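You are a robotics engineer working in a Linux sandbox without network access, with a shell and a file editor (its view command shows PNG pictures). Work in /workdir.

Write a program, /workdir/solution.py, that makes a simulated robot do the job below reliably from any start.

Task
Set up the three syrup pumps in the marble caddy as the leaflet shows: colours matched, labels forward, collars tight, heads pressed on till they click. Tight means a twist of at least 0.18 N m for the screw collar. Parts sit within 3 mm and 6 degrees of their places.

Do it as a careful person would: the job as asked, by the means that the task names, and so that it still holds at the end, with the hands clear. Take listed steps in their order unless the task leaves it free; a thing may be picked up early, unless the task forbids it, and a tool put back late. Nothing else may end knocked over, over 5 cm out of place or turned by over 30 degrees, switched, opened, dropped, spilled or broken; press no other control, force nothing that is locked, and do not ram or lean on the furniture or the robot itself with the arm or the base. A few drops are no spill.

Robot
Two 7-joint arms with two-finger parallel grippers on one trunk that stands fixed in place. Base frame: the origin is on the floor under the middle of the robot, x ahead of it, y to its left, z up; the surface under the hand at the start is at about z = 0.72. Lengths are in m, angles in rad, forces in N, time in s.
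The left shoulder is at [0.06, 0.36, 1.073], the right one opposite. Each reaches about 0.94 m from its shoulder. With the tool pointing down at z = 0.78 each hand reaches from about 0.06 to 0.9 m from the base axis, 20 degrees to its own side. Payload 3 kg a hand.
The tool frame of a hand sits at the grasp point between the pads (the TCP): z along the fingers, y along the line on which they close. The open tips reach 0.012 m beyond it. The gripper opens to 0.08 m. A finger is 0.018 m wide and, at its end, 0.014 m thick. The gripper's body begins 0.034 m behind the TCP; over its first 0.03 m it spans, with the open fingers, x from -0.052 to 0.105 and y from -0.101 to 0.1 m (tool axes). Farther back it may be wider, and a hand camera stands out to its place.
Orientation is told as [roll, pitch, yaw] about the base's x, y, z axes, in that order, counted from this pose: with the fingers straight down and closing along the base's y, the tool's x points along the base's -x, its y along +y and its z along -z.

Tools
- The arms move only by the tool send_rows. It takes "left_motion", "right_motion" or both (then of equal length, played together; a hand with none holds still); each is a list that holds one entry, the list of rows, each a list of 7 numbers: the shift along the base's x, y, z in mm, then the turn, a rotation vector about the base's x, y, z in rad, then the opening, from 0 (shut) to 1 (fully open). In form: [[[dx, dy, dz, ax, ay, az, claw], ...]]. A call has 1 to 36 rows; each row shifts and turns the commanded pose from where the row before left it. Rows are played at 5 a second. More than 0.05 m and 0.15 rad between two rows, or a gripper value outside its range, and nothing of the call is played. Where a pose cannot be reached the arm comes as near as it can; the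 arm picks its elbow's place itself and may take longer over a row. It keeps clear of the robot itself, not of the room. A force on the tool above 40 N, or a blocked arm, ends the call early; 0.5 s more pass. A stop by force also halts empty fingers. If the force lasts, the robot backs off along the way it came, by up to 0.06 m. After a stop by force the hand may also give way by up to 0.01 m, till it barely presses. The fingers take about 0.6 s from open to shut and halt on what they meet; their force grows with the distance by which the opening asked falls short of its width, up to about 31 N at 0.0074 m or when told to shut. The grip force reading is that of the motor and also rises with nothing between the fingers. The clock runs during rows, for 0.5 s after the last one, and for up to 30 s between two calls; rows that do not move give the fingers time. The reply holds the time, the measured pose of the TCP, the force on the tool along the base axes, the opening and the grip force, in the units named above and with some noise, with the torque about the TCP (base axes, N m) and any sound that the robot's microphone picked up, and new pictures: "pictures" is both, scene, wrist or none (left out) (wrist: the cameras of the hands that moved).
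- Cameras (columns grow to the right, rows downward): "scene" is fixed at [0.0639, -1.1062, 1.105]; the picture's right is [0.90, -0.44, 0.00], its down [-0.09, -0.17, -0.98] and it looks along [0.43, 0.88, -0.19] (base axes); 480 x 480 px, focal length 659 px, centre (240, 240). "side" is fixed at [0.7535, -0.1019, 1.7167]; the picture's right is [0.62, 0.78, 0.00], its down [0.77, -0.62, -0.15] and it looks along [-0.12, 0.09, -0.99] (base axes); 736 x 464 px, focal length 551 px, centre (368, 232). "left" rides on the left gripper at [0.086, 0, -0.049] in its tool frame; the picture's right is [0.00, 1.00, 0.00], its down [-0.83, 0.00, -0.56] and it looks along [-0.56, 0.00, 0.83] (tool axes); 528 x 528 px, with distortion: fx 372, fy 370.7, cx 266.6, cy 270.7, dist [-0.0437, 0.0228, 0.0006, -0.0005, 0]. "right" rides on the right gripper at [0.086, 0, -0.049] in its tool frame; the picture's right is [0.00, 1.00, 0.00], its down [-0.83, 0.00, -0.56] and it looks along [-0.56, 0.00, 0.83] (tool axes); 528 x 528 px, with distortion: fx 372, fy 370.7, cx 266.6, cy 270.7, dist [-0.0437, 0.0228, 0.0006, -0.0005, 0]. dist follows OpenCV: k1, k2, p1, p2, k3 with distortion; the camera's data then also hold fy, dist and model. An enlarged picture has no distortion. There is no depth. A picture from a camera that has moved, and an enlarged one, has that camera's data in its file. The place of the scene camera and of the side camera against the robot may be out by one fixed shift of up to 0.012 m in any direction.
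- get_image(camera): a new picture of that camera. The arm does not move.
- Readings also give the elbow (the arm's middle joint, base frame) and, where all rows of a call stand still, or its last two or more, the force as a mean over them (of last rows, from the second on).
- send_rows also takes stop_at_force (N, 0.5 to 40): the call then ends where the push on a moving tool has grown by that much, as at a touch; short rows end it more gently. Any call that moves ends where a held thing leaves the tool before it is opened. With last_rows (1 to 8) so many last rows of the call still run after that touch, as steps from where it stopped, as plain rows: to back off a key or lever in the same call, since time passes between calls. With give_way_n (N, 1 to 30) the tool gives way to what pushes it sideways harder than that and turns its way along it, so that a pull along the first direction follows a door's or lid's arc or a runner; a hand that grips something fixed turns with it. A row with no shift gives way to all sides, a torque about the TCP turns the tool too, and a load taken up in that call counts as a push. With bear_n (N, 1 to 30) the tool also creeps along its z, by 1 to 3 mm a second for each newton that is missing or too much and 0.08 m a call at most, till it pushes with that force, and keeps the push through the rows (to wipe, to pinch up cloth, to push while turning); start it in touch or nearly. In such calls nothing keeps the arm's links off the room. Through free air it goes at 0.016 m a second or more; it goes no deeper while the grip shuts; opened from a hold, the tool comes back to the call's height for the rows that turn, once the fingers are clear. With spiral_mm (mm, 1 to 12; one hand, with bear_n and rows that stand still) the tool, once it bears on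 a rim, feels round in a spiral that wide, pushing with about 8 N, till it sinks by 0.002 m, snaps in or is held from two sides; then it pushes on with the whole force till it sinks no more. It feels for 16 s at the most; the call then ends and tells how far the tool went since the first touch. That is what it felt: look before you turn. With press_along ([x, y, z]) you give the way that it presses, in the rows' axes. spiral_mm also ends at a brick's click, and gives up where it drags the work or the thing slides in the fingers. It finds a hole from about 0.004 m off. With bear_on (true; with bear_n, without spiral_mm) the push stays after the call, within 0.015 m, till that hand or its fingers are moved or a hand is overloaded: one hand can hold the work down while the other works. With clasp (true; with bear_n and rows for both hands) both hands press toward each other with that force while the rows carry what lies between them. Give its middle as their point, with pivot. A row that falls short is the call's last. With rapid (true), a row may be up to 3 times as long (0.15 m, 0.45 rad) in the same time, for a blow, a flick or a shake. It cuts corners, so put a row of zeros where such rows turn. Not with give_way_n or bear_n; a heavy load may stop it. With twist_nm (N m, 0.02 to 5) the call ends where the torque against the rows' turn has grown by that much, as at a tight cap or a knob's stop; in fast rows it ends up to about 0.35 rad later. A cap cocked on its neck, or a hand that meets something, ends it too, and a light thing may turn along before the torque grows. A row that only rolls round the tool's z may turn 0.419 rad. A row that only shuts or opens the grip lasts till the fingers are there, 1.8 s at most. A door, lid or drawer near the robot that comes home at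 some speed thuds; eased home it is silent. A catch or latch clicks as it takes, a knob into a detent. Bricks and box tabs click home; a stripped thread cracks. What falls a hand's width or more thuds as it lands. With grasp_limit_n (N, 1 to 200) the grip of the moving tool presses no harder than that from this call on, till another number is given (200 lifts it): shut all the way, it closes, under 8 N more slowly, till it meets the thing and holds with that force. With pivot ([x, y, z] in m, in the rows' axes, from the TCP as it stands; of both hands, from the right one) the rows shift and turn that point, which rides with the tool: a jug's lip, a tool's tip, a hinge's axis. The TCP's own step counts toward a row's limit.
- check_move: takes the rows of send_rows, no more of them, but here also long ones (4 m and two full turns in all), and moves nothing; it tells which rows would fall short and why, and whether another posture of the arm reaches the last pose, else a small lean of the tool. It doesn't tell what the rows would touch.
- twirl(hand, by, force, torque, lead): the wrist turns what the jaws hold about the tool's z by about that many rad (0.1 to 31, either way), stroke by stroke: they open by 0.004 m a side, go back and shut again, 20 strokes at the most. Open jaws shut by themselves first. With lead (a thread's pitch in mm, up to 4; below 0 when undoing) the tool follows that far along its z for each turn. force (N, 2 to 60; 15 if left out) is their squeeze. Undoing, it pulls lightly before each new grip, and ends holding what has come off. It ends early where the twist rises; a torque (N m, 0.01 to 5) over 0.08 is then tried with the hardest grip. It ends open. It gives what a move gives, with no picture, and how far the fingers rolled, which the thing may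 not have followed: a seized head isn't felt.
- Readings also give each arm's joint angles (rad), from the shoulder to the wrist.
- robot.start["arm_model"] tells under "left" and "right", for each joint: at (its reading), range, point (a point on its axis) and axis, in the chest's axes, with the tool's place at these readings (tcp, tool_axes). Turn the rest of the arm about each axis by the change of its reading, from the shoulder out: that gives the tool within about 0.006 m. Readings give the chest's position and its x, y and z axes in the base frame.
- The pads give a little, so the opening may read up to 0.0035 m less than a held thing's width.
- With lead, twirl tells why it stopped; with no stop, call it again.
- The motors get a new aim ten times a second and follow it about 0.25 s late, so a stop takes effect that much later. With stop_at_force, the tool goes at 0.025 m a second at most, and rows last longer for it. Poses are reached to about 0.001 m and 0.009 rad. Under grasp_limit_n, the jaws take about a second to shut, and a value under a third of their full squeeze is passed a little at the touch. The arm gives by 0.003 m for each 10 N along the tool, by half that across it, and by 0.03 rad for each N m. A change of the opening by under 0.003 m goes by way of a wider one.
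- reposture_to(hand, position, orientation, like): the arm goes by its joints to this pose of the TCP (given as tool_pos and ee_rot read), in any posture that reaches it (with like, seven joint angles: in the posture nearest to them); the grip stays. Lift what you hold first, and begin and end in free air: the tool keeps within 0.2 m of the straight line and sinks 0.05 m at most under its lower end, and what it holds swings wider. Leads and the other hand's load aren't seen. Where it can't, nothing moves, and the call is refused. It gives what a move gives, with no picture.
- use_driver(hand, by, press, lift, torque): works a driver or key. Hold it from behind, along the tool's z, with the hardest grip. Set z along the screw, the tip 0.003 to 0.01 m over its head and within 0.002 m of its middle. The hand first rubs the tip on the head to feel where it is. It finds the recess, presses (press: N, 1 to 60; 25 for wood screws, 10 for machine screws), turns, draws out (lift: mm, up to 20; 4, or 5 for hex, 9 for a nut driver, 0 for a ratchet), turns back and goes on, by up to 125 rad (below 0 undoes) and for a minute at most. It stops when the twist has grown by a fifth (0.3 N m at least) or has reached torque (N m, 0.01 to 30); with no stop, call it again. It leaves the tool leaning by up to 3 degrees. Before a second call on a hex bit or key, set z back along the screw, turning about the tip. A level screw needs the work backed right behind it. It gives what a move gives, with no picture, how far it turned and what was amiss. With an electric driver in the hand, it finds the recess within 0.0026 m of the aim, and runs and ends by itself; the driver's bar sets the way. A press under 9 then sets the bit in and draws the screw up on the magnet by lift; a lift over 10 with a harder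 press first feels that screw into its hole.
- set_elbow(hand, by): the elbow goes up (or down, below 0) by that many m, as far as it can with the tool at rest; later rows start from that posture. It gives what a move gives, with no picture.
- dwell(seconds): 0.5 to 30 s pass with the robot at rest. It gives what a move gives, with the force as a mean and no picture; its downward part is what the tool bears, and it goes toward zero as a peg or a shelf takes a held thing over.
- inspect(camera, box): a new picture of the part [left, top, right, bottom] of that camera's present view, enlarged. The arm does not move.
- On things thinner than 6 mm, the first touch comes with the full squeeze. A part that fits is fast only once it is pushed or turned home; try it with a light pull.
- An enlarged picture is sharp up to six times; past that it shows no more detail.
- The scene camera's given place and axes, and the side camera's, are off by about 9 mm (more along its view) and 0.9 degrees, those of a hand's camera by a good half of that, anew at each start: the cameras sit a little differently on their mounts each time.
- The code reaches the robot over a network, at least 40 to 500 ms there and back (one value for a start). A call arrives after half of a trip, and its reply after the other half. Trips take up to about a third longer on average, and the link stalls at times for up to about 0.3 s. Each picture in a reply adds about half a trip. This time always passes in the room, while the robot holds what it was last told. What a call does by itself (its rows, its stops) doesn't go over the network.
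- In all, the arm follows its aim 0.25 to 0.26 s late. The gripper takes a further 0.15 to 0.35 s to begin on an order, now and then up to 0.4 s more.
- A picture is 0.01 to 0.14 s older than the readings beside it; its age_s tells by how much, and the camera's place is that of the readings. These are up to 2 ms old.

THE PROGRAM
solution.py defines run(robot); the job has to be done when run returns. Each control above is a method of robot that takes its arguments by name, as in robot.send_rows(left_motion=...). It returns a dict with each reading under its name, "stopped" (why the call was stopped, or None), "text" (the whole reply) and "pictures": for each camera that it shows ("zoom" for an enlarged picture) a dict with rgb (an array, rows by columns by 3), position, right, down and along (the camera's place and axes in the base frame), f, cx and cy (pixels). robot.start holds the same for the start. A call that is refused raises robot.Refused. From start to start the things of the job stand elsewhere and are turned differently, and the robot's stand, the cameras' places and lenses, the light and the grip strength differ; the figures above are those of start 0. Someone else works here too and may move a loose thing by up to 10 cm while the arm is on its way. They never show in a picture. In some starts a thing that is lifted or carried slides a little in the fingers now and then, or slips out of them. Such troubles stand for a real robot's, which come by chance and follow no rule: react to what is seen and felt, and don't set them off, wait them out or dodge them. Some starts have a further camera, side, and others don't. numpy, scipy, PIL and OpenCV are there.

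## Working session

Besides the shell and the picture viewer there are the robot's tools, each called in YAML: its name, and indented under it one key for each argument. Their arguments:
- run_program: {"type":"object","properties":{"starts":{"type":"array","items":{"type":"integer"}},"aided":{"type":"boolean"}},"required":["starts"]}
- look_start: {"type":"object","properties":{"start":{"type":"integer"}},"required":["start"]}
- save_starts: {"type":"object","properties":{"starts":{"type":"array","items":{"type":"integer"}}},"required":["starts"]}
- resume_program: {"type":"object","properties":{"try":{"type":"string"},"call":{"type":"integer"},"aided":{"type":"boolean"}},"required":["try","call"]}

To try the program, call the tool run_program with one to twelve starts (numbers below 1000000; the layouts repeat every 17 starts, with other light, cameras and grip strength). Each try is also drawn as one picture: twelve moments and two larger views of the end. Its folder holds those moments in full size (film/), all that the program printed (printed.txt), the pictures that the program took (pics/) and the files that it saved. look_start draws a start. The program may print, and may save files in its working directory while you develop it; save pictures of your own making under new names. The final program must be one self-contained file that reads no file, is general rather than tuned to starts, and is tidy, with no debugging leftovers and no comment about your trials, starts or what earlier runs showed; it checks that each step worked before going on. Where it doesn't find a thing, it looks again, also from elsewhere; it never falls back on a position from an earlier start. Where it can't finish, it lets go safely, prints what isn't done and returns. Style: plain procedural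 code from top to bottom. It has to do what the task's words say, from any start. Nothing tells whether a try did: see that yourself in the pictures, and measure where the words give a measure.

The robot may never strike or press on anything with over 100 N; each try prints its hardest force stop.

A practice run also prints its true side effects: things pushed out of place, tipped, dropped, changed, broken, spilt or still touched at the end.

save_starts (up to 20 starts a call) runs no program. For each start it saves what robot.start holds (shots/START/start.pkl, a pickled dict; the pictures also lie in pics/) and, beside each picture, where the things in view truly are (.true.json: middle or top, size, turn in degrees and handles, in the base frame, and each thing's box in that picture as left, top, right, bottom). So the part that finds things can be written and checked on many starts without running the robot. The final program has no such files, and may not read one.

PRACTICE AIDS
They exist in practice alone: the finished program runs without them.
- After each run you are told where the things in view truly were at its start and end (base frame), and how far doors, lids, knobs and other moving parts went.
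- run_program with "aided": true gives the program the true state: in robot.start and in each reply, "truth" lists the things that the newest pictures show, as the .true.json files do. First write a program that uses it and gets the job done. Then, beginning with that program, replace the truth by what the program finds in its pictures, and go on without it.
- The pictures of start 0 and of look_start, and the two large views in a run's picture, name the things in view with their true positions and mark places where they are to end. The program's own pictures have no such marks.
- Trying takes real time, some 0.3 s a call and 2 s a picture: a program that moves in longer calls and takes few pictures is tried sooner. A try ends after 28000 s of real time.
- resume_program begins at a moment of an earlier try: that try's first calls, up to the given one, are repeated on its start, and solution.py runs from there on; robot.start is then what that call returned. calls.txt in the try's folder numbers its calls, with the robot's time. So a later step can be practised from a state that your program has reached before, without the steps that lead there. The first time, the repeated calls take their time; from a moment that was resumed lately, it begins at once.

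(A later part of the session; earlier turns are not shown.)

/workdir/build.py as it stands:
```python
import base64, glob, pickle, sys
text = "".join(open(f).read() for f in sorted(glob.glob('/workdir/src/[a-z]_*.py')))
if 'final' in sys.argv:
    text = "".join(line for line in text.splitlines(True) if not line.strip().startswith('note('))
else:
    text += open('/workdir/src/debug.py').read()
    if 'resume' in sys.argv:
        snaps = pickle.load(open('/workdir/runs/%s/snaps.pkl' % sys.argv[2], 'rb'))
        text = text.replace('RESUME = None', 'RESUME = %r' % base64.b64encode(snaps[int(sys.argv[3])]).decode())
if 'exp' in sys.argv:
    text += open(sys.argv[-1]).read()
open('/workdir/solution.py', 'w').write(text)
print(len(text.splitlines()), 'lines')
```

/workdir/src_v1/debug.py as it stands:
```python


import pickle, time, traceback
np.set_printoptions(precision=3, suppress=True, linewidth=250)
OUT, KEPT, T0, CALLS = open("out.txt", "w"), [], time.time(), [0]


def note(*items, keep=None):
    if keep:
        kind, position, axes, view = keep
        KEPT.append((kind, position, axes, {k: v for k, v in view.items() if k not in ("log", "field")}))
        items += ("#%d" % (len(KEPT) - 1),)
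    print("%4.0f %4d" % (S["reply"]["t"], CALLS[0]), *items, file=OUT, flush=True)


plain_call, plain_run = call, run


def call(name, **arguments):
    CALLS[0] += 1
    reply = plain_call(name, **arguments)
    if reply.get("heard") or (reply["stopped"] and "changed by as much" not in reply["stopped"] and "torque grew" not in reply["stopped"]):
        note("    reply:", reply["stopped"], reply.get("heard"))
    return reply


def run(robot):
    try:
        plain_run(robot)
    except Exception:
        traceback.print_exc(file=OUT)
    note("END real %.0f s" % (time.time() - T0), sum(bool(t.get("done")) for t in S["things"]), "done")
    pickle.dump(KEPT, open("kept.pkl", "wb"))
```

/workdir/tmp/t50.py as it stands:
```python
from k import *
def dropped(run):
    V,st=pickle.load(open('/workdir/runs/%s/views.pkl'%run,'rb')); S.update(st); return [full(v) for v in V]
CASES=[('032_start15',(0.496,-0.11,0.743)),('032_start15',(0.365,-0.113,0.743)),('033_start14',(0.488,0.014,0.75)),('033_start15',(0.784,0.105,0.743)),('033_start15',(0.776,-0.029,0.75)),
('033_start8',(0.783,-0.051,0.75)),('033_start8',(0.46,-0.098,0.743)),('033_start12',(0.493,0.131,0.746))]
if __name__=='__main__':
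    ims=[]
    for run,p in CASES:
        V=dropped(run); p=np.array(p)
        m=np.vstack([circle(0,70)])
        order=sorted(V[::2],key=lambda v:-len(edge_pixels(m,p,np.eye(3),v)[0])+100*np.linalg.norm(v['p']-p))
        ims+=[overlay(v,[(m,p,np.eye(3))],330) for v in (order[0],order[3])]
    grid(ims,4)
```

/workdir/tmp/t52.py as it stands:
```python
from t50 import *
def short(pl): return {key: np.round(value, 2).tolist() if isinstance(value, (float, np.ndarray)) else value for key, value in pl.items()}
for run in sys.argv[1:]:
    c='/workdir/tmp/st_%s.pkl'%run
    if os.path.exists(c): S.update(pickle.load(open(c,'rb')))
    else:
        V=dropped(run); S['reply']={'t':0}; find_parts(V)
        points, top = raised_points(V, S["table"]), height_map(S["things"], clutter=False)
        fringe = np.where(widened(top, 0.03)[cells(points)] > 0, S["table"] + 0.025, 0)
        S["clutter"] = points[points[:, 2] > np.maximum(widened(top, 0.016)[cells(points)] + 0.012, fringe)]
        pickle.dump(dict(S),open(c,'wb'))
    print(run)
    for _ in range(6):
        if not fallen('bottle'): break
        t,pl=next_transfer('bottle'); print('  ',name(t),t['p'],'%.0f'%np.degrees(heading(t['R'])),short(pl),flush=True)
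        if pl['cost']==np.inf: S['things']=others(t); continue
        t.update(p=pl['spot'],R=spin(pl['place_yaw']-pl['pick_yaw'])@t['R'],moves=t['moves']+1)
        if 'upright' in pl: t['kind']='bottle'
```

```bash
cd /workdir; sed -n 860,1270p solution.py
```

```text
def aside_plan(thing, seats):
    """The best way to set a part down on a free spot, turned so that it can go on to its place from there."""
    kind, plans = thing["kind"], []
    picks = {grip: pick_costs(thing, grip, others()) for grip in grips(thing)}
    for spot, spot_cost in free_spots(thing, kind):
        there = {grip: site_costs(grip, spot, others(thing)) for grip in picks}
        for grip, steps in itertools.product(picks, range(0, len(YAWS), 2)):
            first = picks[grip] + np.roll(there[grip], -steps, axis=2)
            second = (np.roll(there[kind], -steps, axis=2) + grip_costs(thing, kind) + seats if kind in FACING
                      else there[kind].min(2) + seats.min(2))
            h, i, j = np.unravel_index(first.argmin(), first.shape)
            cost = first.min() + min(second.min(), 20) + spot_cost + 0.05 * abs(wrap(YAWS[steps]))
            plans.append({"cost": cost, "hand": HANDS[h], "pitch": PITCHES[i], "grip": grip,
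                          "pick_yaw": YAWS[j], "place_yaw": YAWS[j] + YAWS[steps], "spot": spot})
    return min(plans, key=lambda plan: plan["cost"])


def blocker(thing):
    """The loose thing that is most in the way of taking this one, if any is."""
    near = [other for other in loose("bottle", "ring", "collar", "head") if other is not thing and other["moves"] < 2
            and np.linalg.norm(other["p"] - thing["p"]) < (0.3 if other["kind"] == "bottle" else 0.07)
            and easiest_pick(other, others()) < np.inf]
    if easiest_pick(thing, others(*near)) + 0.5 >= easiest_pick(thing, others()):
        return None
    return min(near, key=lambda other: min(easiest_pick(thing, others(other)), 50)
               + np.linalg.norm(other["p"] - thing["p"]))


def next_to_clear():
    """A loose thing that has to be set aside now, because the growing stacks would put a part out of reach."""
    fixed = [thing for thing in S["things"] if thing["pocket"] is not None] + loose("caddy", "pump")
    for thing in loose("ring", "collar", "head"):
        step = STEPS.index(thing["kind"])
        later = easiest_pick(thing, loose("caddy", *STEPS[step:]) + finished_stacks(STEPS[:step + 1]))
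        if later > AWKWARD and thing["moves"] < 2:
            fair = max(AWKWARD, easiest_pick(thing, fixed) + 1)
            if later > fair:
                now = easiest_pick(thing, others())
                chosen = (blocker(thing) if now > fair else None) or (thing if now < later else None)
                if chosen:
                    return chosen
    return None


def fallen_plan(thing):
    """The best way to take a fallen part with the hand leaning one way and to set it upright leaning the other:
    a pump in its place, a bottle on a free spot. With no room to lean, the part first goes aside as it lies."""
    kind, axes, _ = FALLEN[thing["kind"]]
    if kind == "pump":
        goals = [({"pocket": pocket}, over(kind, pocket, DONE[kind]), 0) for pocket in empty_pockets(kind)]
    else:
        goals = [({"spot": spot}, spot, cost) for spot, cost in free_spots(thing, kind)]
    grip, least_pitch = ("pump", 0.15) if kind == "pump" else ("body", 0.45)
    lean = -math.acos(axes[2, 2])
    seats = np.array([site_costs(grip, foot, others(thing), lean=lean) + cost for _, foot, cost in goals])
    seats[:, :, PITCHES < least_pitch] = np.inf
    total = seats + pick_costs(thing, thing["kind"], others()).min(2, keepdims=True)
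    g, h, i, j = np.unravel_index(total.argmin(), total.shape)
    plan = {"cost": total.min(), "hand": HANDS[h], "pitch": PITCHES[i], "grip": thing["kind"], "upright": True,
            "pick_yaw": heading(thing["R"]) + np.pi / 2, "place_yaw": YAWS[j], **goals[g][0]}
    aside = aside_plan(thing, seats.min((0, 3))[..., None])
    return thing, aside if thing["moves"] < 2 and aside["cost"] + 5 < plan["cost"] else plan


def standing_plan(kind):
    """The part of this kind that goes next, and how: first to the place that is hardest to get at."""
    parts, pockets = loose(kind), empty_pockets(kind)
    picks = [pick_costs(part, kind, others()) for part in parts]
    seats = {(i, pocket): seat_costs(part, pocket) for i, part in enumerate(parts) for pocket in pockets
             if part["colour"] in (None, S["colours"][pocket])}
    plans = {(i, pocket): direct_plan(parts[i], pocket, picks[i], costs) for (i, pocket), costs in seats.items()}
    pairings = [list(enumerate(order)) for order in itertools.permutations(pockets)
                if all(pair in plans for pair in enumerate(order))]
    pairs = min(pairings, key=lambda pairing: sum(min(plans[pair]["cost"], 20) for pair in pairing))
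    i, pocket = max(pairs, key=lambda pair: min(seats[pair].min(), 20) - min(picks[pair[0]].min(), 30))
    part, plan = parts[i], plans[i, pocket]
    if plan["cost"] > AWKWARD and kind != "pump" and part["moves"] < 3:
        aside = aside_plan(part, seats[i, pocket])
        plan = aside if aside["cost"] + 1 < plan["cost"] else plan
    return part, plan


def next_transfer(kind):
    """The next part to move for this step, and how; where there is no room, what is in the way goes aside."""
    part, plan = fallen_plan(fallen(kind)[0]) if fallen(kind) else standing_plan(kind)
    in_the_way = plan["cost"] > CRAMPED - 1 and blocker(part)
    return (in_the_way, aside_plan(in_the_way, seat_costs(in_the_way, 1))) if in_the_way else (part, plan)


def best_stroke(collar):
    """The hand, its pitch and the widest span of yaws through which it can screw this collar."""
    costs = site_costs("collar", over("collar", collar["pocket"], DONE["collar"]), outside(collar["pocket"]))
    options = []
    for (h, hand), (i, pitch), limit in itertools.product(enumerate(HANDS), enumerate(PITCHES), (AWKWARD, 7)):
        yaws = unwind(hand, collar["p"], YAWS)
        for free, group in itertools.groupby(np.argsort(yaws), lambda j: costs[h, i, j] < limit):
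            span = yaws[list(group)]
            if free and len(span) > 3:
                middle, half = span.mean(), min(np.ptp(span) / 2 - 0.03, 1.15)
                merit = 2 * half - 3 * abs(pitch) - limit / 4 + 0.6 * (hand == S["hand"])
                options.append((merit, hand, pitch, middle + half, middle - half))
    if not options:
        raise Trouble("there is no room to turn " + name(collar))
    return max(options)[1:]


def clear_height(hand, position, angles):
    """The lowest height at which the hand and its load can go over to a pose."""
    start, start_angles = tool(hand)
    load = np.vstack(solids(S["held"])) - UP * SLIDE / 2 - start if S["held"] else np.zeros((1, 3))
    load, opening = load @ matrix(start_angles) @ TOOL_DOWN, 0.08 * max(S["claw"][hand], 0.5)
    top = np.maximum(widened(height_map(others()), 0.02), S["table"] + 0.017) + 0.018
    z = max(position[2], S["table"] + HEIGHT["bottle"] + 0.027)
    for _ in range(3):
        points, turns = route(np.r_[start[:2], z], start_angles, np.r_[position[:2], z], angles)
        axes = turns.as_matrix() @ TOOL_DOWN
        swept = np.concatenate([*arm_points(hand, points, axes, opening), carried(load, points, axes)], axis=1)
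        z += max((top[cells(swept)] - swept[..., 2]).max(), 0)
    return max(min(z, S["table"] + 0.45), position[2])


def wound_up(hand, limit):
    """Tells whether the upper arm or the forearm has rolled away from the posture with the elbow on top."""
    joints = S["reply"][hand + "_joint angles"]
    return max(abs(joints[2]), abs(joints[4]) / 2) > limit


def straighten(hand, position, angles):
    """Brings the elbow back on top, high up on the way to a pose."""
    high, away = S["table"] + 0.38, float(bearing(hand, position))
    rise(hand, max(high - tool(hand)[0][2], 0), rest=0)
    x, y, _ = (shoulder(hand) + 0.56 * spin(away)[:, 0]).tolist()
    try:
        call("reposture_to", hand=hand, position=[x, y, float(high)],
             orientation=[0, float(angles[1]) / 2, float(wrap(angles[2]))],
             like=[-SIDE[hand] * away, 0.2, 0, 1.8, 0, 1.2, SIDE[hand] * (float(angles[2]) - away)])
    except S["robot"].Refused as refusal:
        print(refusal)


def go_over(hand, position, angles):
    """Goes up and over to above a pose; tells whether the hand got there."""
    z = clear_height(hand, position, angles)
    if z > tool(hand)[0][2] + 0.002:
        rise(hand, z - tool(hand)[0][2], rest=0)
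    move(hand, np.r_[position[:2], z], angles, rest=1)
    now, now_angles = tool(hand)
    return np.linalg.norm((now - position)[:2]) < 0.01 and abs(now_angles - angles).max() < 0.06


def fly(hand, position, angles):
    """Goes over to above a pose, setting the arm's posture right where needed; tells whether the hand got there."""
    if not S["held"] and wound_up(hand, 0.7):
        straighten(hand, position, angles)
    if go_over(hand, position, angles) and (S["held"] or not wound_up(hand, 1.2)):
        return True
    straighten(hand, position, angles)
    return go_over(hand, position, angles)


def travel(hand, position, angles, **options):
    """Goes up, over and, feeling its way, down to a pose; the other hand makes way first."""
    if S["hand"] not in (hand, None):
        park()
    S["hand"] = hand
    position, angles = np.array(position, float), np.array(angles, float)
    reply = fly(hand, position, angles) and move(hand, position, angles, stop_at_force=5, **options)
    if not reply or np.linalg.norm(tool(hand)[0] - position) > 0.01:
        raise Trouble("the %s hand can't reach its place" % hand)
    return reply


def park():
    """Takes the hand at work out of the way, to its own side."""
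    hand, (x, y, z) = S["hand"], PARK
    if hand:
        position = np.array([x, y * SIDE[hand], z])
        if not go_over(hand, position, np.zeros(3)):
            fly(hand, position, np.zeros(3))
        if tool(hand)[0][1] * SIDE[hand] < y - 0.1:
            raise Trouble("the %s hand can't make way" % hand)
        S["hand"] = None


# ---------------------------------------------------------------- Finding the parts and their colours

AREA = (0.24, 1.0, -0.55, 0.5)
RACK_FLOOR = 0.008
# How well a model has to match for a part to count as found anew, and as still being where it was.
FOUND = {"caddy": 0.6, "bottle": 0.62, "pump": 0.74, "collar": 0.92, "ring": 0.68, "head": 0.7,
         "lying pump": 0.85, "lying bottle": 0.77, "edgewise bottle": 0.77}
PRESENT = 0.45
# How far a thing may be off in its turn, in rad for each m that it may be off sideways.
TURN_PER_SHIFT = {"caddy": 6, "bottle": 20, "head": 35, **dict.fromkeys(FALLEN, 12)}


def survey():
    """Takes a pair of pictures at each station with each hand; the stations are shifted from one survey to the next."""
    views, (ahead, aside, turn) = [], STATION_SHIFTS[S["surveys"] % len(STATION_SHIFTS)]
    S["surveys"] += 1
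    for hand in HANDS:
        S["claw"][hand] = 1.0
        for (x, y, z, pitch, yaw), shift in itertools.product(STATIONS, (-0.015, 0.015)):
            angles = np.array([0, pitch, -SIDE[hand] * (yaw + turn)])
            position = np.array([x + ahead, (y + aside) * SIDE[hand], z]) + matrix(angles)[:, 1] * shift
            go = move if S["hand"] == hand else travel
            views.append(make_view(hand, go(hand, position, angles, rest=3, pictures="wrist")))
    return views


def clear_views(thing, views):
    """The views without what stands between the camera and this thing."""
    def hides(other, view):
        if other["kind"] == "caddy" or (other["pocket"] is not None and other["pocket"] == thing["pocket"]):
            return False
        nearer = np.linalg.norm((other["p"] - view["p"])[:2]) < np.linalg.norm((thing["p"] - view["p"])[:2])
        return nearer or thing["kind"] == "caddy"
    return [masked(view, [other for other in others(thing) if hides(other, view)]) for view in views]


def refit(thing, views, reach, lift=0.0):
    """Fits an upright thing anew, within about this reach sideways and this lift; gives its pose and score."""
    model, views = model_of(thing, views), clear_views(thing, views)
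    turn = 0 if model is MOUTH else TURN_PER_SHIFT.get(thing["kind"], 0) * reach
    fits = [fit(model, thing["p"], spin(heading(thing["R"])), views, [reach * share, reach * share, lift, 0, 0, turn])
            for share in (0.4, 1)]
    return max(fits, key=lambda found: found[2])


def confirm(thing, views, reach):
    """Brings a thing's pose up to date from close views."""
    position, axes, score = refit(thing, views, reach)
    last = match(model_of(thing, views), position, axes, clear_views(thing, views[-1:]))
    if min(score, last) < PRESENT:
        raise Trouble(name(thing) + " isn't where it was")
    thing.update(p=position, R=axes)


def new_thing(kind, position, axes, pocket=None):
    return {"kind": kind, "p": position, "R": axes, "pocket": pocket, "colour": None, "moves": 0, "fast": False}


def find(kind, number, views):
    """Adds the likeliest things of a kind that stand where nothing known does; gives how many are still missing."""
    def vacant(position):
        return height_map(S["things"], clutter=False)[cells(position)] == 0

    z, fits = S["table"] + (RACK_FLOOR if kind == "pump" else 0), []
    for position, axes in candidates(kind, views, z, AREA, 3 if kind == "caddy" else 10):
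        if vacant(position):
            position, axes, score = refit(new_thing(kind, position, axes), views, 0.003, 0.001)
            fits.append((score, new_thing(kind, np.r_[position[:2], z], axes)))
    for score, thing in sorted(fits, key=lambda pair: -pair[0]):
        if score > FOUND[kind] and len(loose(kind)) < number and vacant(thing["p"]):
            S["things"].append(thing)
    return number - len(loose(kind))


def find_in_place(kind, views):
    """Adds a dropped part that has fallen into an empty place; tells whether there is one."""
    for pocket in empty_pockets(kind):
        thing = new_thing(kind, over(kind, pocket, REST[kind]), S["caddy"]["R"], pocket)
        if support(kind, pocket) and refit(thing, views, 0.002, 0.001)[2] > FOUND[kind]:
            S["things"].append(thing)
            return True
    return False


def middle_of(values, otherwise):
    values = values[np.isfinite(values)]
    return np.median(values) if len(values) else otherwise


def shade(inside, around):
    """How light and warm a colour is against its surroundings, and how far its hue is from yellow toward red."""
    if np.isnan(inside).all():
        raise Trouble("a colour is not to be seen")
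    red, green, blue = inside.T
    return (middle_of(red - blue, 0) + 2 * middle_of(red - around[:, 0], 0),
            math.atan2(middle_of(red - green, 0), middle_of(green - blue, 0)))


def ring_shade(ring, views):
    views = clear_views(ring, views)
    return shade(*(tints(circle(z, radius)[:, :3], UP, ring["p"], ring["R"], views)
                   for z, radius in ((9, 16.5), (0, 30))))


def sort_colours(shades, colours):
    """Shares out the colours: chocolate is the darkest, and of the others vanilla is the yellower."""
    left, result = list(range(len(shades))), [1] * len(shades)
    for colour, measure in ((0, 0), (2, 1)):
        if colour in colours:
            chosen = min(left, key=lambda i: shades[i][measure])
            result[chosen] = colour
            left.remove(chosen)
    return result


def pocket_colours(views):
    """The colours of the strips in front of the caddy's pockets."""
    caddy = S["caddy"]
    views, strip = clear_views(caddy, views), np.linspace(-18, 18, 7)
    shades = [shade(*(tints(patch(x + strip, [y], [34]), UP, caddy["p"], caddy["R"], views) for y in (-33, 33)))
              for x in POCKETS]
    return sort_colours(shades, range(3))


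def view_from(point, outward):
    """Takes a picture of a point from above and from the given side."""
    position = np.r_[(point + 0.05 * outward)[:2], S["table"] + 0.22]
    pitches, yaws = (grid.ravel() for grid in np.meshgrid(PITCHES, YAWS))
    axes = Rotation.from_euler("xyz", np.c_[0 * yaws, pitches, yaws]).as_matrix() @ TOOL_DOWN
    sight = position + axes @ CAMERA_PLACE - point
    sight /= np.linalg.norm(sight, axis=1)[:, None]
    awkward = (pitches / 0.4) ** 2 - 12 * sight @ outward + 30 * (1 + (sight * (axes @ CAMERA_AXIS)).sum(1))
    maps = obstacles(others())
    costs = np.array([pose_costs(hand, position + 0 * sight, pitches, yaws, 0.08, maps) + awkward + (hand != S["hand"])
                      for hand in HANDS])
    h, best = np.unravel_index(costs.argmin(), costs.shape)
    if costs.min() == np.inf:
        return []
    hand = HANDS[h]
    angles = [0, pitches[best], unwind(hand, position, yaws[best])]
    return [make_view(hand, travel(hand, position, angles, rest=3, pictures="wrist"))]


def label_tints(bottle, face, views):
    """The colours of a face where a label has its lower white, its upper white and its coloured band."""
    axes = bottle["R"] @ spin(face * np.pi / 2)
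    return [tints(patch(np.linspace(-15, 15, 7), [-23.2], heights), [0, -1, 0], bottle["p"], axes, views)
            for heights in ([44, 47, 53], [64, 65, 66], [71, 72, 73])]


def label_signs(bottle, views):
    """For each face, from the front on, the step in blue from white to band; nan where it isn't seen."""
    faces = [label_tints(bottle, face, views) for face in range(4)]
    return np.array([middle_of((white - band - 0.4 * np.maximum(low - white, 0))[:, 2], np.nan)
                     for low, white, band in faces])


def read_label(bottle, views):
    """Makes the labelled face the bottle's front, looking at doubtful faces from close by; gives the band's shade."""
    views = clear_views(bottle, views)
    signs = np.nan_to_num(label_signs(bottle, views), nan=0.1)
    for face in np.argsort(-signs):
        second, best = np.sort(signs)[-2:]
        if best > 0.27 and best - second > 0.2:
            break
        outward = -(bottle["R"] @ spin(face * np.pi / 2))[:, 1]
        close = clear_views(bottle, view_from(bottle["p"] + UP * 0.065 + outward * 0.023, outward))
        new_signs = label_signs(bottle, close)
        signs, views = np.where(np.isfinite(new_signs), new_signs, signs), views + close
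    bottle["R"] = bottle["R"] @ spin(signs.argmax() * np.pi / 2)
    low, _, band = label_tints(bottle, 0, views)
    red, green, blue = (band - low).T
    return middle_of(red, -0.35), math.atan2(middle_of(red - green, 0.1), middle_of(green - blue, 0.3))


def check_stacks(stacked, old_caddy, views):
    """Takes the parts already fitted along with the caddy, and forgets those that are no longer on their stack."""
    turn = S["caddy"]["R"] @ old_caddy["R"].T
    shifted = np.linalg.norm(S["caddy"]["p"] - old_caddy["p"]) + 0.1 * abs(heading(turn)) > 0.003
    for thing in stacked:
        if shifted:
            thing.update(p=S["caddy"]["p"] + turn @ (thing["p"] - old_caddy["p"]), R=turn @ thing["R"])
    S["things"] += stacked
    for pocket in range(3):
        for thing in filter(None, [placed(kind, pocket) for kind in STEPS[::-1]]):
            score = refit(thing, views, 0.002, 0.002)[2]
            if score > PRESENT:
                break
            S["things"] = others(thing)


def find_parts(views):
    """Finds the caddy and a loose part for each empty place."""
    stacked, old_caddy = [thing for thing in S["things"] if thing["pocket"] is not None], S["caddy"]
    S["things"] = []
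    if find("caddy", 1, views[::2]):
        raise Trouble("the caddy is not to be seen")
    S["caddy"] = S["things"][0]
    if stacked and S["caddy"]["R"][:, 0] @ old_caddy["R"][:, 0] < 0:
        S["caddy"]["R"] = S["caddy"]["R"] @ spin(np.pi)
    if S["extent"] is None:
        S["table"] = refit(S["caddy"], views, 0.001, 0.002)[0][2]
        S["caddy"]["p"][2] = S["table"]
        S["colours"] = pocket_colours(views)
    check_stacks(stacked, old_caddy or S["caddy"], views[::2])
    for kind in ("bottle", "pump", "collar", "ring", "head"):
        missing = len(empty_pockets(kind)) and find(kind, len(empty_pockets(kind)), views[::2])
        for lying in FALLEN:
            if missing and FALLEN[lying][0] == kind:
                missing = find(lying, missing, views[::2])
        if missing > 1 or (missing and not find_in_place(kind, views[::2])):
            raise Trouble("a %s is not to be seen" % kind)


def read_colours(views):
    for kind, measure in (("ring", ring_shade), ("bottle", read_label)):
        shades = [measure(thing, views) for thing in loose(kind)]
        wanted = [S["colours"][pocket] for pocket in empty_pockets(kind)]
        for thing, colour in zip(loose(kind), sort_colours(shades, wanted)):
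            thing["colour"] = colour


def take_stock():
    """Looks the table over from many sides and finds the caddy, every part and whatever else stands about."""
    views = survey()
```

```bash
cd /workdir; sed -n 1270,1660p solution.py; cat src/debug.py
```

```text
    views = survey()
    if S["extent"] is None:
        calibrate(views)
    known = {"things": S["things"], "caddy": S["caddy"]}
    try:
        find_parts(views)
    except Trouble:
        S.update(known)
        raise
    points, top = raised_points(views, S["table"]), height_map(S["things"], clutter=False)
    fringe = np.where(widened(top, 0.03)[cells(points)] > 0, S["table"] + 0.025, 0)
    S["clutter"] = points[points[:, 2] > np.maximum(widened(top, 0.016)[cells(points)] + 0.012, fringe)]
    if S["extent"] is None:
        places = np.array([thing["p"][:2] for thing in S["things"]])
        S["extent"] = places.min(0), places.max(0)
    if not fallen("bottle"):
        read_colours(views)


# ---------------------------------------------------------------- The job

ROUNDS = 6
FULL_GRIP = 200
PITCH_OF_THREAD = 0.003
TWIST = 0.25
LIFT = {"pump": 0.11}
SLEEVES = ("ring", "collar", "head")
DOWNWARD = [0, 0, -1]


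def shut_on(hand, thing, grip, force=FULL_GRIP):
    width = set_jaws(hand, 0, grasp_limit_n=force)
    if not -0.0045 < width - GRIPS[grip][0] < 0.003:
        set_jaws(hand, GRIPS[grip][0] + JAW_ROOM)
        raise Trouble("the fingers didn't close on " + name(thing))


def record_hold(hand, position, axes):
    """Keeps how the held part sits: its foot from the grasp point, the pitch at which it is upright, and its turn."""
    point, angles = tool(hand)
    local = matrix(angles).T @ axes
    pitch = -math.atan2(local[0, 2], local[2, 2])
    turn = heading(matrix([0, pitch, 0]) @ local)
    S["hold"].update(offset=matrix(angles).T @ (position - point), pitch=pitch, turn=turn)


def carry(hand):
    """Brings the held part's pose up to date from the hand's."""
    (point, angles), hold = tool(hand), S["hold"]
    S["held"].update(p=point + matrix(angles) @ hold["offset"],
                     R=matrix(angles) @ matrix([0, -hold["pitch"], 0]) @ spin(hold["turn"]))
    return S["held"]["p"]


def holding(hand, foot, yaw):
    """The hand's pose that has the held part upright with its foot at a point."""
    angles = np.array([0, S["hold"]["pitch"], unwind(hand, foot, yaw)])
    return foot - matrix(angles) @ S["hold"]["offset"], angles


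def check_hold(hand, view):
    """Makes sure that the part is still in the fingers and sees whether it has slid down; gives how well it shows."""
    thing = S["held"]
    if view["width"] < GRIPS[S["hold"]["grip"]][0] - 0.006:
        raise Trouble(name(thing) + " has slipped out of the fingers")
    model, foot = LIFTED_PUMP if thing["kind"] == "pump" else MODELS[thing["kind"]], carry(hand)
    slides, across = np.arange(-0.008, SLIDE, 0.0005), view["tool"][1][:, 1]
    scores = np.array([max(match(model, foot - UP * slide + across * side, thing["R"], [view])
                           for side in (-0.0004, 0, 0.0004)) for slide in slides])
    firm = scores[abs(slides) < 0.0011].max()
    if scores.max() > max(1.2 * firm, PRESENT):
        S["hold"]["offset"] -= matrix(tool(hand)[1]).T @ UP * slides[scores.argmax()]
        carry(hand)
    return scores.max()


def hover(hand, foot, yaw, go):
    """Brings the held part to a point, makes sure that it sits in the fingers as it should and gives the view."""
    options = {"stop_at_force": 5} if go is move else {}
    view = make_view(hand, go(hand, *holding(hand, foot, yaw), rest=3, pictures="wrist", **options))
    if check_hold(hand, view) < 0.35:
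        raise Trouble(name(S["held"]) + " has shifted in the fingers")
    return view


def take(thing, plan):
    """Looks at a part from close by and takes it; False if it stands so differently that the plan no longer fits."""
    hand, grip, kind = plan["hand"], plan["grip"], thing["kind"]
    pitch, yaw = plan["pitch"], unwind(hand, thing["p"], plan["pick_yaw"])
    angles, height = np.array([0, pitch, yaw]), grip_height(grip, pitch)
    was, was_heading = thing["p"], heading(thing["R"])
    S["claw"][hand] = (GRIPS[grip][0] + JAW_ROOM) / 0.08
    above = grip_spot(thing, grip, pitch, yaw) + UP * (height + 0.085)
    views = [make_view(hand, travel(hand, above, angles, rest=3, pictures="wrist"))]
    confirm(thing, views, 0.004)
    if np.linalg.norm(thing["p"] - was) > 0.004 or abs(wrap(heading(thing["R"]) - was_heading)) > 0.06:
        return False
    above = grip_spot(thing, grip, pitch, yaw) + UP * (HEIGHT[kind] + 0.017 + 0.009 * abs(pitch))
    views.append(make_view(hand, move(hand, above, angles, rest=3, stop_at_force=4, pictures="wrist")))
    confirm(thing, views, 0.0015)
    point = grip_spot(thing, grip, pitch, yaw) + UP * height
    if lower(hand, point + UP * 0.002, angles, 3, 0.008):
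        raise Trouble("the fingers met something beside " + name(thing))
    settle(hand, point, angles, 0.0006)
    shut_on(hand, thing, grip, 10 if grip == "spout" else FULL_GRIP)
    S.update(held=thing, hold={"grip": grip, "origin": (point, angles)})
    off_middle = (thing["p"] - point) @ spin(yaw)[:, 1]
    if "upright" in plan:
        upright, axes, foot = FALLEN[kind]
        thing.update(kind=upright, p=thing["p"] + thing["R"] @ foot / 1000, R=thing["R"] @ axes)
    record_hold(hand, thing["p"], thing["R"])
    S["hold"]["offset"][1] = off_middle
    rise(hand, LIFT.get(kind, 0.02), rest=1, stop_at_force=10)
    carry(hand)
    return True


def let_go(hand):
    """Opens the fingers, draws them off upward and gives a view of the part that is left."""
    thing = S["held"]
    if thing:
        carry(hand)
        thing["R"] = spin(heading(thing["R"]))
    set_jaws(hand, S["reply"][hand + "_gripper_width"] + JAW_ROOM)
    S["held"] = None
    return [make_view(hand, rise(hand, 0.055, rest=3, stop_at_force=6, pictures="wrist"))]


def set_down(hand, foot, yaw):
    thing = S["held"]
    travel(hand, *holding(hand, foot + UP * 0.02, yaw))
    check_hold(hand, look(hand))
    lower(hand, *holding(hand, foot - UP * 0.006, yaw), 3.5, 0.008)
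    views = let_go(hand)
    thing["p"][2] = foot[2]
    confirm(thing, views, 0.004)


def aim(hand, pocket, yaw):
    """Holds the part over its place and measures that from two heights; gives the yaw that has it facing forward."""
    thing, views = S["held"], []
    kind = thing["kind"]
    below = support(kind, pocket)
    for gap, go in ((0.04, travel), (0.011, move)):
        yaw = heading(S["caddy"]["R"]) - S["hold"]["turn"] if kind in FACING else yaw
        view = masked(hover(hand, over(kind, pocket, ENTRY[kind] + gap), yaw, go), [thing])
        if len(edge_pixels(model_of(below, [view]), below["p"], below["R"], view)[0]) > 35:
            views.append(view)
            confirm(below, views, 0.002)
    return heading(S["caddy"]["R"]) - S["hold"]["turn"] if kind in FACING else yaw


def descend(hand, pocket, yaw, shift):
    """Lowers the held part along the axis of its place, slowly where the fit gets narrow, till it meets something."""
    kind = S["held"]["kind"]
    for height, step in ((NARROW[kind] + 0.004, 0.018), (REST[kind] - 0.006, 0.003)):
        position, angles = holding(hand, over(kind, pocket, height) + shift, yaw)
        settle(hand, np.r_[position[:2], tool(hand)[0][2]], angles, 0.0004)
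        if lower(hand, position, angles, 3.5, step):
            return


def is_seated(hand):
    return carry(hand)[2] < S["table"] + REST[S["held"]["kind"]] + 0.0025


def feel_edge(hand):
    """Presses the held part on what it has met; gives the way from its axis to the spot where it touches."""
    readings = [send(hand, STILL * 3, bear_n=7, press_along=DOWNWARD, bear_on=True)]
    readings += [call("dwell", seconds=0.5) for _ in range(3)]
    force, torque = (np.mean([reading[hand + key] for reading in readings], 0) for key in ("_force", "_ft_torque"))
    torque -= np.cross(carry(hand) - tool(hand)[0], force)
    way = np.cross(UP, torque)
    return way / (np.linalg.norm(way) + 1e-6)


def insert(hand, pocket, yaw):
    """Lowers the held part into its place; where it lands on an edge it steps off it, or backs out and looks again."""
    thing = S["held"]
    kind = thing["kind"]
    for _ in range(3):
        yaw, shift = aim(hand, pocket, yaw), np.zeros(3)
        for _ in range(7):
            descend(hand, pocket, yaw, shift)
            if is_seated(hand):
                return
            check_hold(hand, look(hand))
            if is_seated(hand):
                return
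            shift += feel_edge(hand) * (0.0007 if kind in SLEEVES else -0.001)
            if is_seated(hand):
                return
            point, angles = tool(hand)
            settle(hand, point + UP * 0.002, angles, 0.0007)
        rise(hand, S["table"] + ENTRY[kind] + 0.02 - carry(hand)[2], rest=1, stop_at_force=15)
    raise Trouble(name(thing) + " doesn't go into its place")


def swivel(hand, angle, step, lead=0.0, **options):
    """Turns the hand about the upright through its grasp point, rising by the lead for each turn."""
    count = max(math.ceil(abs(angle) / step), 1)
    return send(hand, [[0, 0, 1000 * lead * angle / (2 * np.pi) / count, 0, 0, angle / count]] * count, **options)


def reach_round(hand, thing, angles):
    """Brings the open fingers down round a fitted part."""
    kind = thing["kind"]
    S["claw"][hand] = (GRIPS[kind][0] + JAW_ROOM) / 0.08
    point = thing["p"] + UP * grip_height(kind, angles[1])
    confirm(thing, [make_view(hand, travel(hand, point + UP * 0.06, angles, rest=3, pictures="wrist"))], 0.002)
    point = thing["p"] + UP * grip_height(kind, angles[1])
    if lower(hand, point, angles, 4, 0.015):
        raise Trouble("the fingers met something beside " + name(thing))
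    settle(hand, point, angles, 0.0008)


def tighten(collar):
    """Screws a collar down stroke by stroke, till a slow stroke with a fresh grip meets the twist asked."""
    hand, pitch, first, last = best_stroke(collar)
    reach_round(hand, collar, np.array([0, pitch, first]))
    turned, tight = 0.0, 0
    while tight < 2:
        if turned > 24:
            raise Trouble(name(collar) + " doesn't get tight")
        shut_on(hand, collar, "collar")
        yaw = tool(hand)[1][2]
        if tight:
            stop = swivel(hand, max(last - yaw, -0.8), 0.03, twist_nm=TWIST)["stopped"]
        else:
            stop = swivel(hand, last - yaw, 0.12, PITCH_OF_THREAD, twist_nm=TWIST)["stopped"]
        point, angles = tool(hand)
        turned += yaw - angles[2]
        if stop and "torque" not in stop:
            raise Trouble("the hand met something while turning " + name(collar))
        tight = tight + 1 if stop else 0
        height = collar["p"][2] - PITCH_OF_THREAD * (yaw - angles[2]) / (2 * np.pi)
        collar["p"] = np.r_[(collar["p"] + point)[:2] / 2, max(height, S["table"] + DONE["collar"])]
        if tight < 2:
            set_jaws(hand, GRIPS["collar"][0] + 0.012)
            swivel(hand, first - angles[2], 0.14)
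            settle(hand, collar["p"] + UP * grip_height("collar", pitch), np.array([0, pitch, first]), 0.0008)
    see_seated(collar, let_go(hand))


def see_seated(thing, views):
    """Makes sure by its height that a collar or a head is right down."""
    kind = thing["kind"]
    thing["p"][2] = S["table"] + DONE[kind]
    position, _, score = refit(thing, views, 0.001, 0.003)
    if score < PRESENT or position[2] > thing["p"][2] + 0.003:
        thing["p"][2] = S["table"] + REST[kind]
        raise Trouble(name(thing) + " isn't right down")
    confirm(thing, views, 0.0015)


def press(hand):
    """Presses the gripped head down, harder and harder, till it clicks."""
    for force in (17, 23, 30):
        heard = str(send(hand, STILL * 8, bear_n=force, press_along=DOWNWARD).get("heard"))
        if "snap" in heard or "click" in heard:
            break
    send(hand, STILL * 4, bear_n=2, press_along=DOWNWARD)


def askew(head):
    return wrap(heading(head["R"]) - heading(S["caddy"]["R"]))


def press_on(head):
    """Grips a head on its stem square to its spout, turns the spout to the front and presses the head home."""
    costs = site_costs("head", head["p"], outside(head["pocket"])) + 6 * np.cos(YAWS - heading(head["R"])) ** 2
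    costs[HANDS.index(S["hand"] or "right")] -= 1
    h, i, j = np.unravel_index(costs.argmin(), costs.shape)
    if costs.min() == np.inf:
        raise Trouble("there is no room to press " + name(head))
    hand = HANDS[h]
    for limit in np.radians((3, 4, 5.5)):
        reach_round(hand, head, np.array([0, PITCHES[i], unwind(hand, head["p"], YAWS[j])]))
        shut_on(hand, head, "head")
        yaw = tool(hand)[1][2]
        swivel(hand, -askew(head), 0.03, twist_nm=0.12)
        head["R"] = spin(tool(hand)[1][2] - yaw) @ head["R"]
        if head["p"][2] > S["table"] + DONE["head"] + 0.002:
            press(hand)
        see_seated(head, let_go(hand))
        if abs(askew(head)) < limit:
            return
    raise Trouble(name(head) + " doesn't face forward")


def fit_part(hand, pocket, yaw):
    thing = S["held"]
    kind = thing["kind"]
    insert(hand, pocket, yaw)
    thing["pocket"] = pocket
    views = let_go(hand)
    thing["p"][2] = S["table"] + REST[kind]
    confirm(thing, views, 0.002)


def transfer(thing, plan):
    """Takes a part and brings it to a free spot or into its place."""
    if plan["cost"] == np.inf:
        raise Trouble("there is no room to take " + name(thing))
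    if take(thing, plan):
        if "spot" in plan:
            thing["moves"] += 1
            set_down(plan["hand"], plan["spot"], plan["place_yaw"])
            if "upright" in plan:
                take_stock()
        else:
            fit_part(plan["hand"], plan["pocket"], plan["place_yaw"])


def is_done(kind, pocket):
    return placed(kind, pocket) and (kind not in FASTENED or placed(kind, pocket)["fast"])


def do_job():
    """Takes stock, clears away what would get out of reach, and then works through the steps."""
    take_stock()
    for _ in range(15):
        thing = next_to_clear()
        if not thing:
            break
        transfer(thing, aside_plan(thing, seat_costs(thing, 1)))
    for kind in STEPS:
        for _ in range(20):
            for pocket in range(3):
                if placed(kind, pocket) and not is_done(kind, pocket):
                    (tighten if kind == "collar" else press_on)(placed(kind, pocket))
                    placed(kind, pocket)["fast"] = True
            if not empty_pockets(kind):
                break
            transfer(*next_transfer(kind))


def still_holding():
    return S["held"] and look(S["hand"])["width"] > GRIPS[S["hold"]["grip"]][0] - 0.006


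def put_back():
    """Brings what the hand still holds back to where it was taken."""
    if still_holding():
        hand, (point, angles) = S["hand"], S["hold"]["origin"]
        carry(hand)
        travel(hand, point + UP * (LIFT.get(S["hold"]["grip"], 0.02) + SLIDE), angles)
        lower(hand, point, angles, 3.5, 0.008)


def put_aside():
    if still_holding():
        carry(S["hand"])
        set_down(S["hand"], free_spots(S["held"], S["held"]["kind"])[0][0], tool(S["hand"])[1][2])


def withdraw():
    """Lets go and lifts the hand clear."""
    hand, S["held"] = S["hand"], None
    if hand:
        if S["claw"][hand] == 0:
            set_jaws(hand, S["reply"][hand + "_gripper_width"] + JAW_ROOM)
        rise(hand, max(S["table"] + 0.25 - tool(hand)[0][2], 0.01))


def attempt(step):
    """Runs a step; tells whether it went through."""
    try:
        step()
    except (Trouble, S["robot"].Refused, ValueError, LookupError, cv2.error) as trouble:
        print(trouble)
        return False
    return True


def run(robot):
    S.update(robot=robot, reply=robot.start, claw=dict.fromkeys(HANDS, 1.0), hand="left", held=None, hold=None,
             mount=dict.fromkeys(HANDS, np.zeros(6)), table=0.72, things=[], caddy=None, colours=None,
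             clutter=np.zeros((0, 3)), extent=None, surveys=0)
    for _ in range(ROUNDS):
        if attempt(do_job):
            break
        if not attempt(put_back):
            attempt(put_aside)
        attempt(withdraw)
    attempt(park)
    for kind, pocket in itertools.product(STEPS, range(3)):
        if not is_done(kind, pocket):
            print("not done: the %s in pocket %d" % (kind, pocket + 1))


import base64, pickle, time, traceback, zlib
np.set_printoptions(precision=3, suppress=True, linewidth=250)
LIMIT = 7000
RESUME = None
OUT, KEPT, T0, CALLS, SNAPS = open("out.txt", "w"), [], time.time(), [0], {}


def note(*items, keep=None):
    if keep:
        kind, position, axes, view = keep
        KEPT.append((kind, position, axes, {k: v for k, v in view.items() if k not in ("log", "field")}))
        items += ("#%d" % (len(KEPT) - 1),)
    print("%4.0f %4d" % (S["reply"]["t"], CALLS[0]), *items, file=OUT, flush=True)


def snapshot():
    SNAPS[CALLS[0]] = zlib.compress(pickle.dumps({k: v for k, v in S.items() if k not in ("robot", "reply")}))


plain_call, plain_run, plain_transfer, plain_tighten, plain_stock, plain_recover = call, run, transfer, tighten, take_stock, put_back


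def call(name, **arguments):
    CALLS[0] += 1
    if time.time() - T0 > LIMIT:
        raise SystemError("out of practice time")
    reply = plain_call(name, **arguments)
    if reply.get("heard") or (reply["stopped"] and "changed by as much" not in reply["stopped"] and "torque grew" not in reply["stopped"]):
        note("    reply:", reply["stopped"], reply.get("heard"))
    return reply


def transfer(*a):
    snapshot()
    plain_transfer(*a)


def tighten(*a):
    snapshot()
    plain_tighten(*a)


def take_stock():
    if RESUME and CALLS[0] == 0:
        S.update(pickle.loads(zlib.decompress(base64.b64decode(RESUME))))
    else:
        snapshot()
        plain_stock()


def put_back():
    snapshot()
    if S["hand"]:
        view = look(S["hand"])
        note("  scene", view["width"], tool(S["hand"]), keep=("caddy", np.zeros(3), np.eye(3), view))
    plain_recover()


def run(robot):
    try:
        plain_run(robot)
    except Exception:
        traceback.print_exc(file=OUT)
    note("END real %.0f s cpu %.0f" % (time.time() - T0, time.process_time()), sum(bool(is_done(k, p)) for k in STEPS for p in range(3)), "done")
    pickle.dump(KEPT, open("kept.pkl", "wb"))
    pickle.dump(SNAPS, open("snaps.pkl", "wb"))
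```

```bash
cd /workdir; python build.py; export OMP_NUM_THREADS=1 OPENBLAS_NUM_THREADS=1; cd tmp; timeout 400 python t9.py 0 3 2>&1 | tail -20; timeout 150 python t52.py 033_start14 2>&1 | tail -20
```

```text
1755 lines
0 23s  |B -0.3 0.6l-1 1.1 |R -0.2r+1 0.2 0.3 |P 1.3l-1 0.5 0.5 |C -0.4 -0.4 0.1 |H -0.3 -0.3 1.0r-2
3 26s  |B <b 2.8 @0.41,0.09> 2.1r-3 1.8l-2 2.0r-1 |R 2.5r-3 0.4r-1 <r 3.8r-1 @0.50,-0.10> 2.0l-2 |P 3.5l-3 2.2l-2 4.3r-3 |C 1.8l-2 0.4r-1 <c 9.3r+6 @0.62,-0.05> 2.1r-3 |H 2.0r-3 2.5l-2 0.4r-1
033_start14
   a edgewise bottle [0.46 0.01 0.72] 100 {'cost': 7.21, 'hand': 'left', 'pitch': 0.6, 'grip': 'edgewise bottle', 'upright': True, 'pick_yaw': 3.31, 'place_yaw': 4.89, 'spot': [0.39, -0.08, 0.72]}
```

```bash
cd /workdir; ls runs | tail -5; wc -l solution.py
```

```text
034_start8
035_start0
035_start16
035_start5
035_start8
1755 solution.py
```

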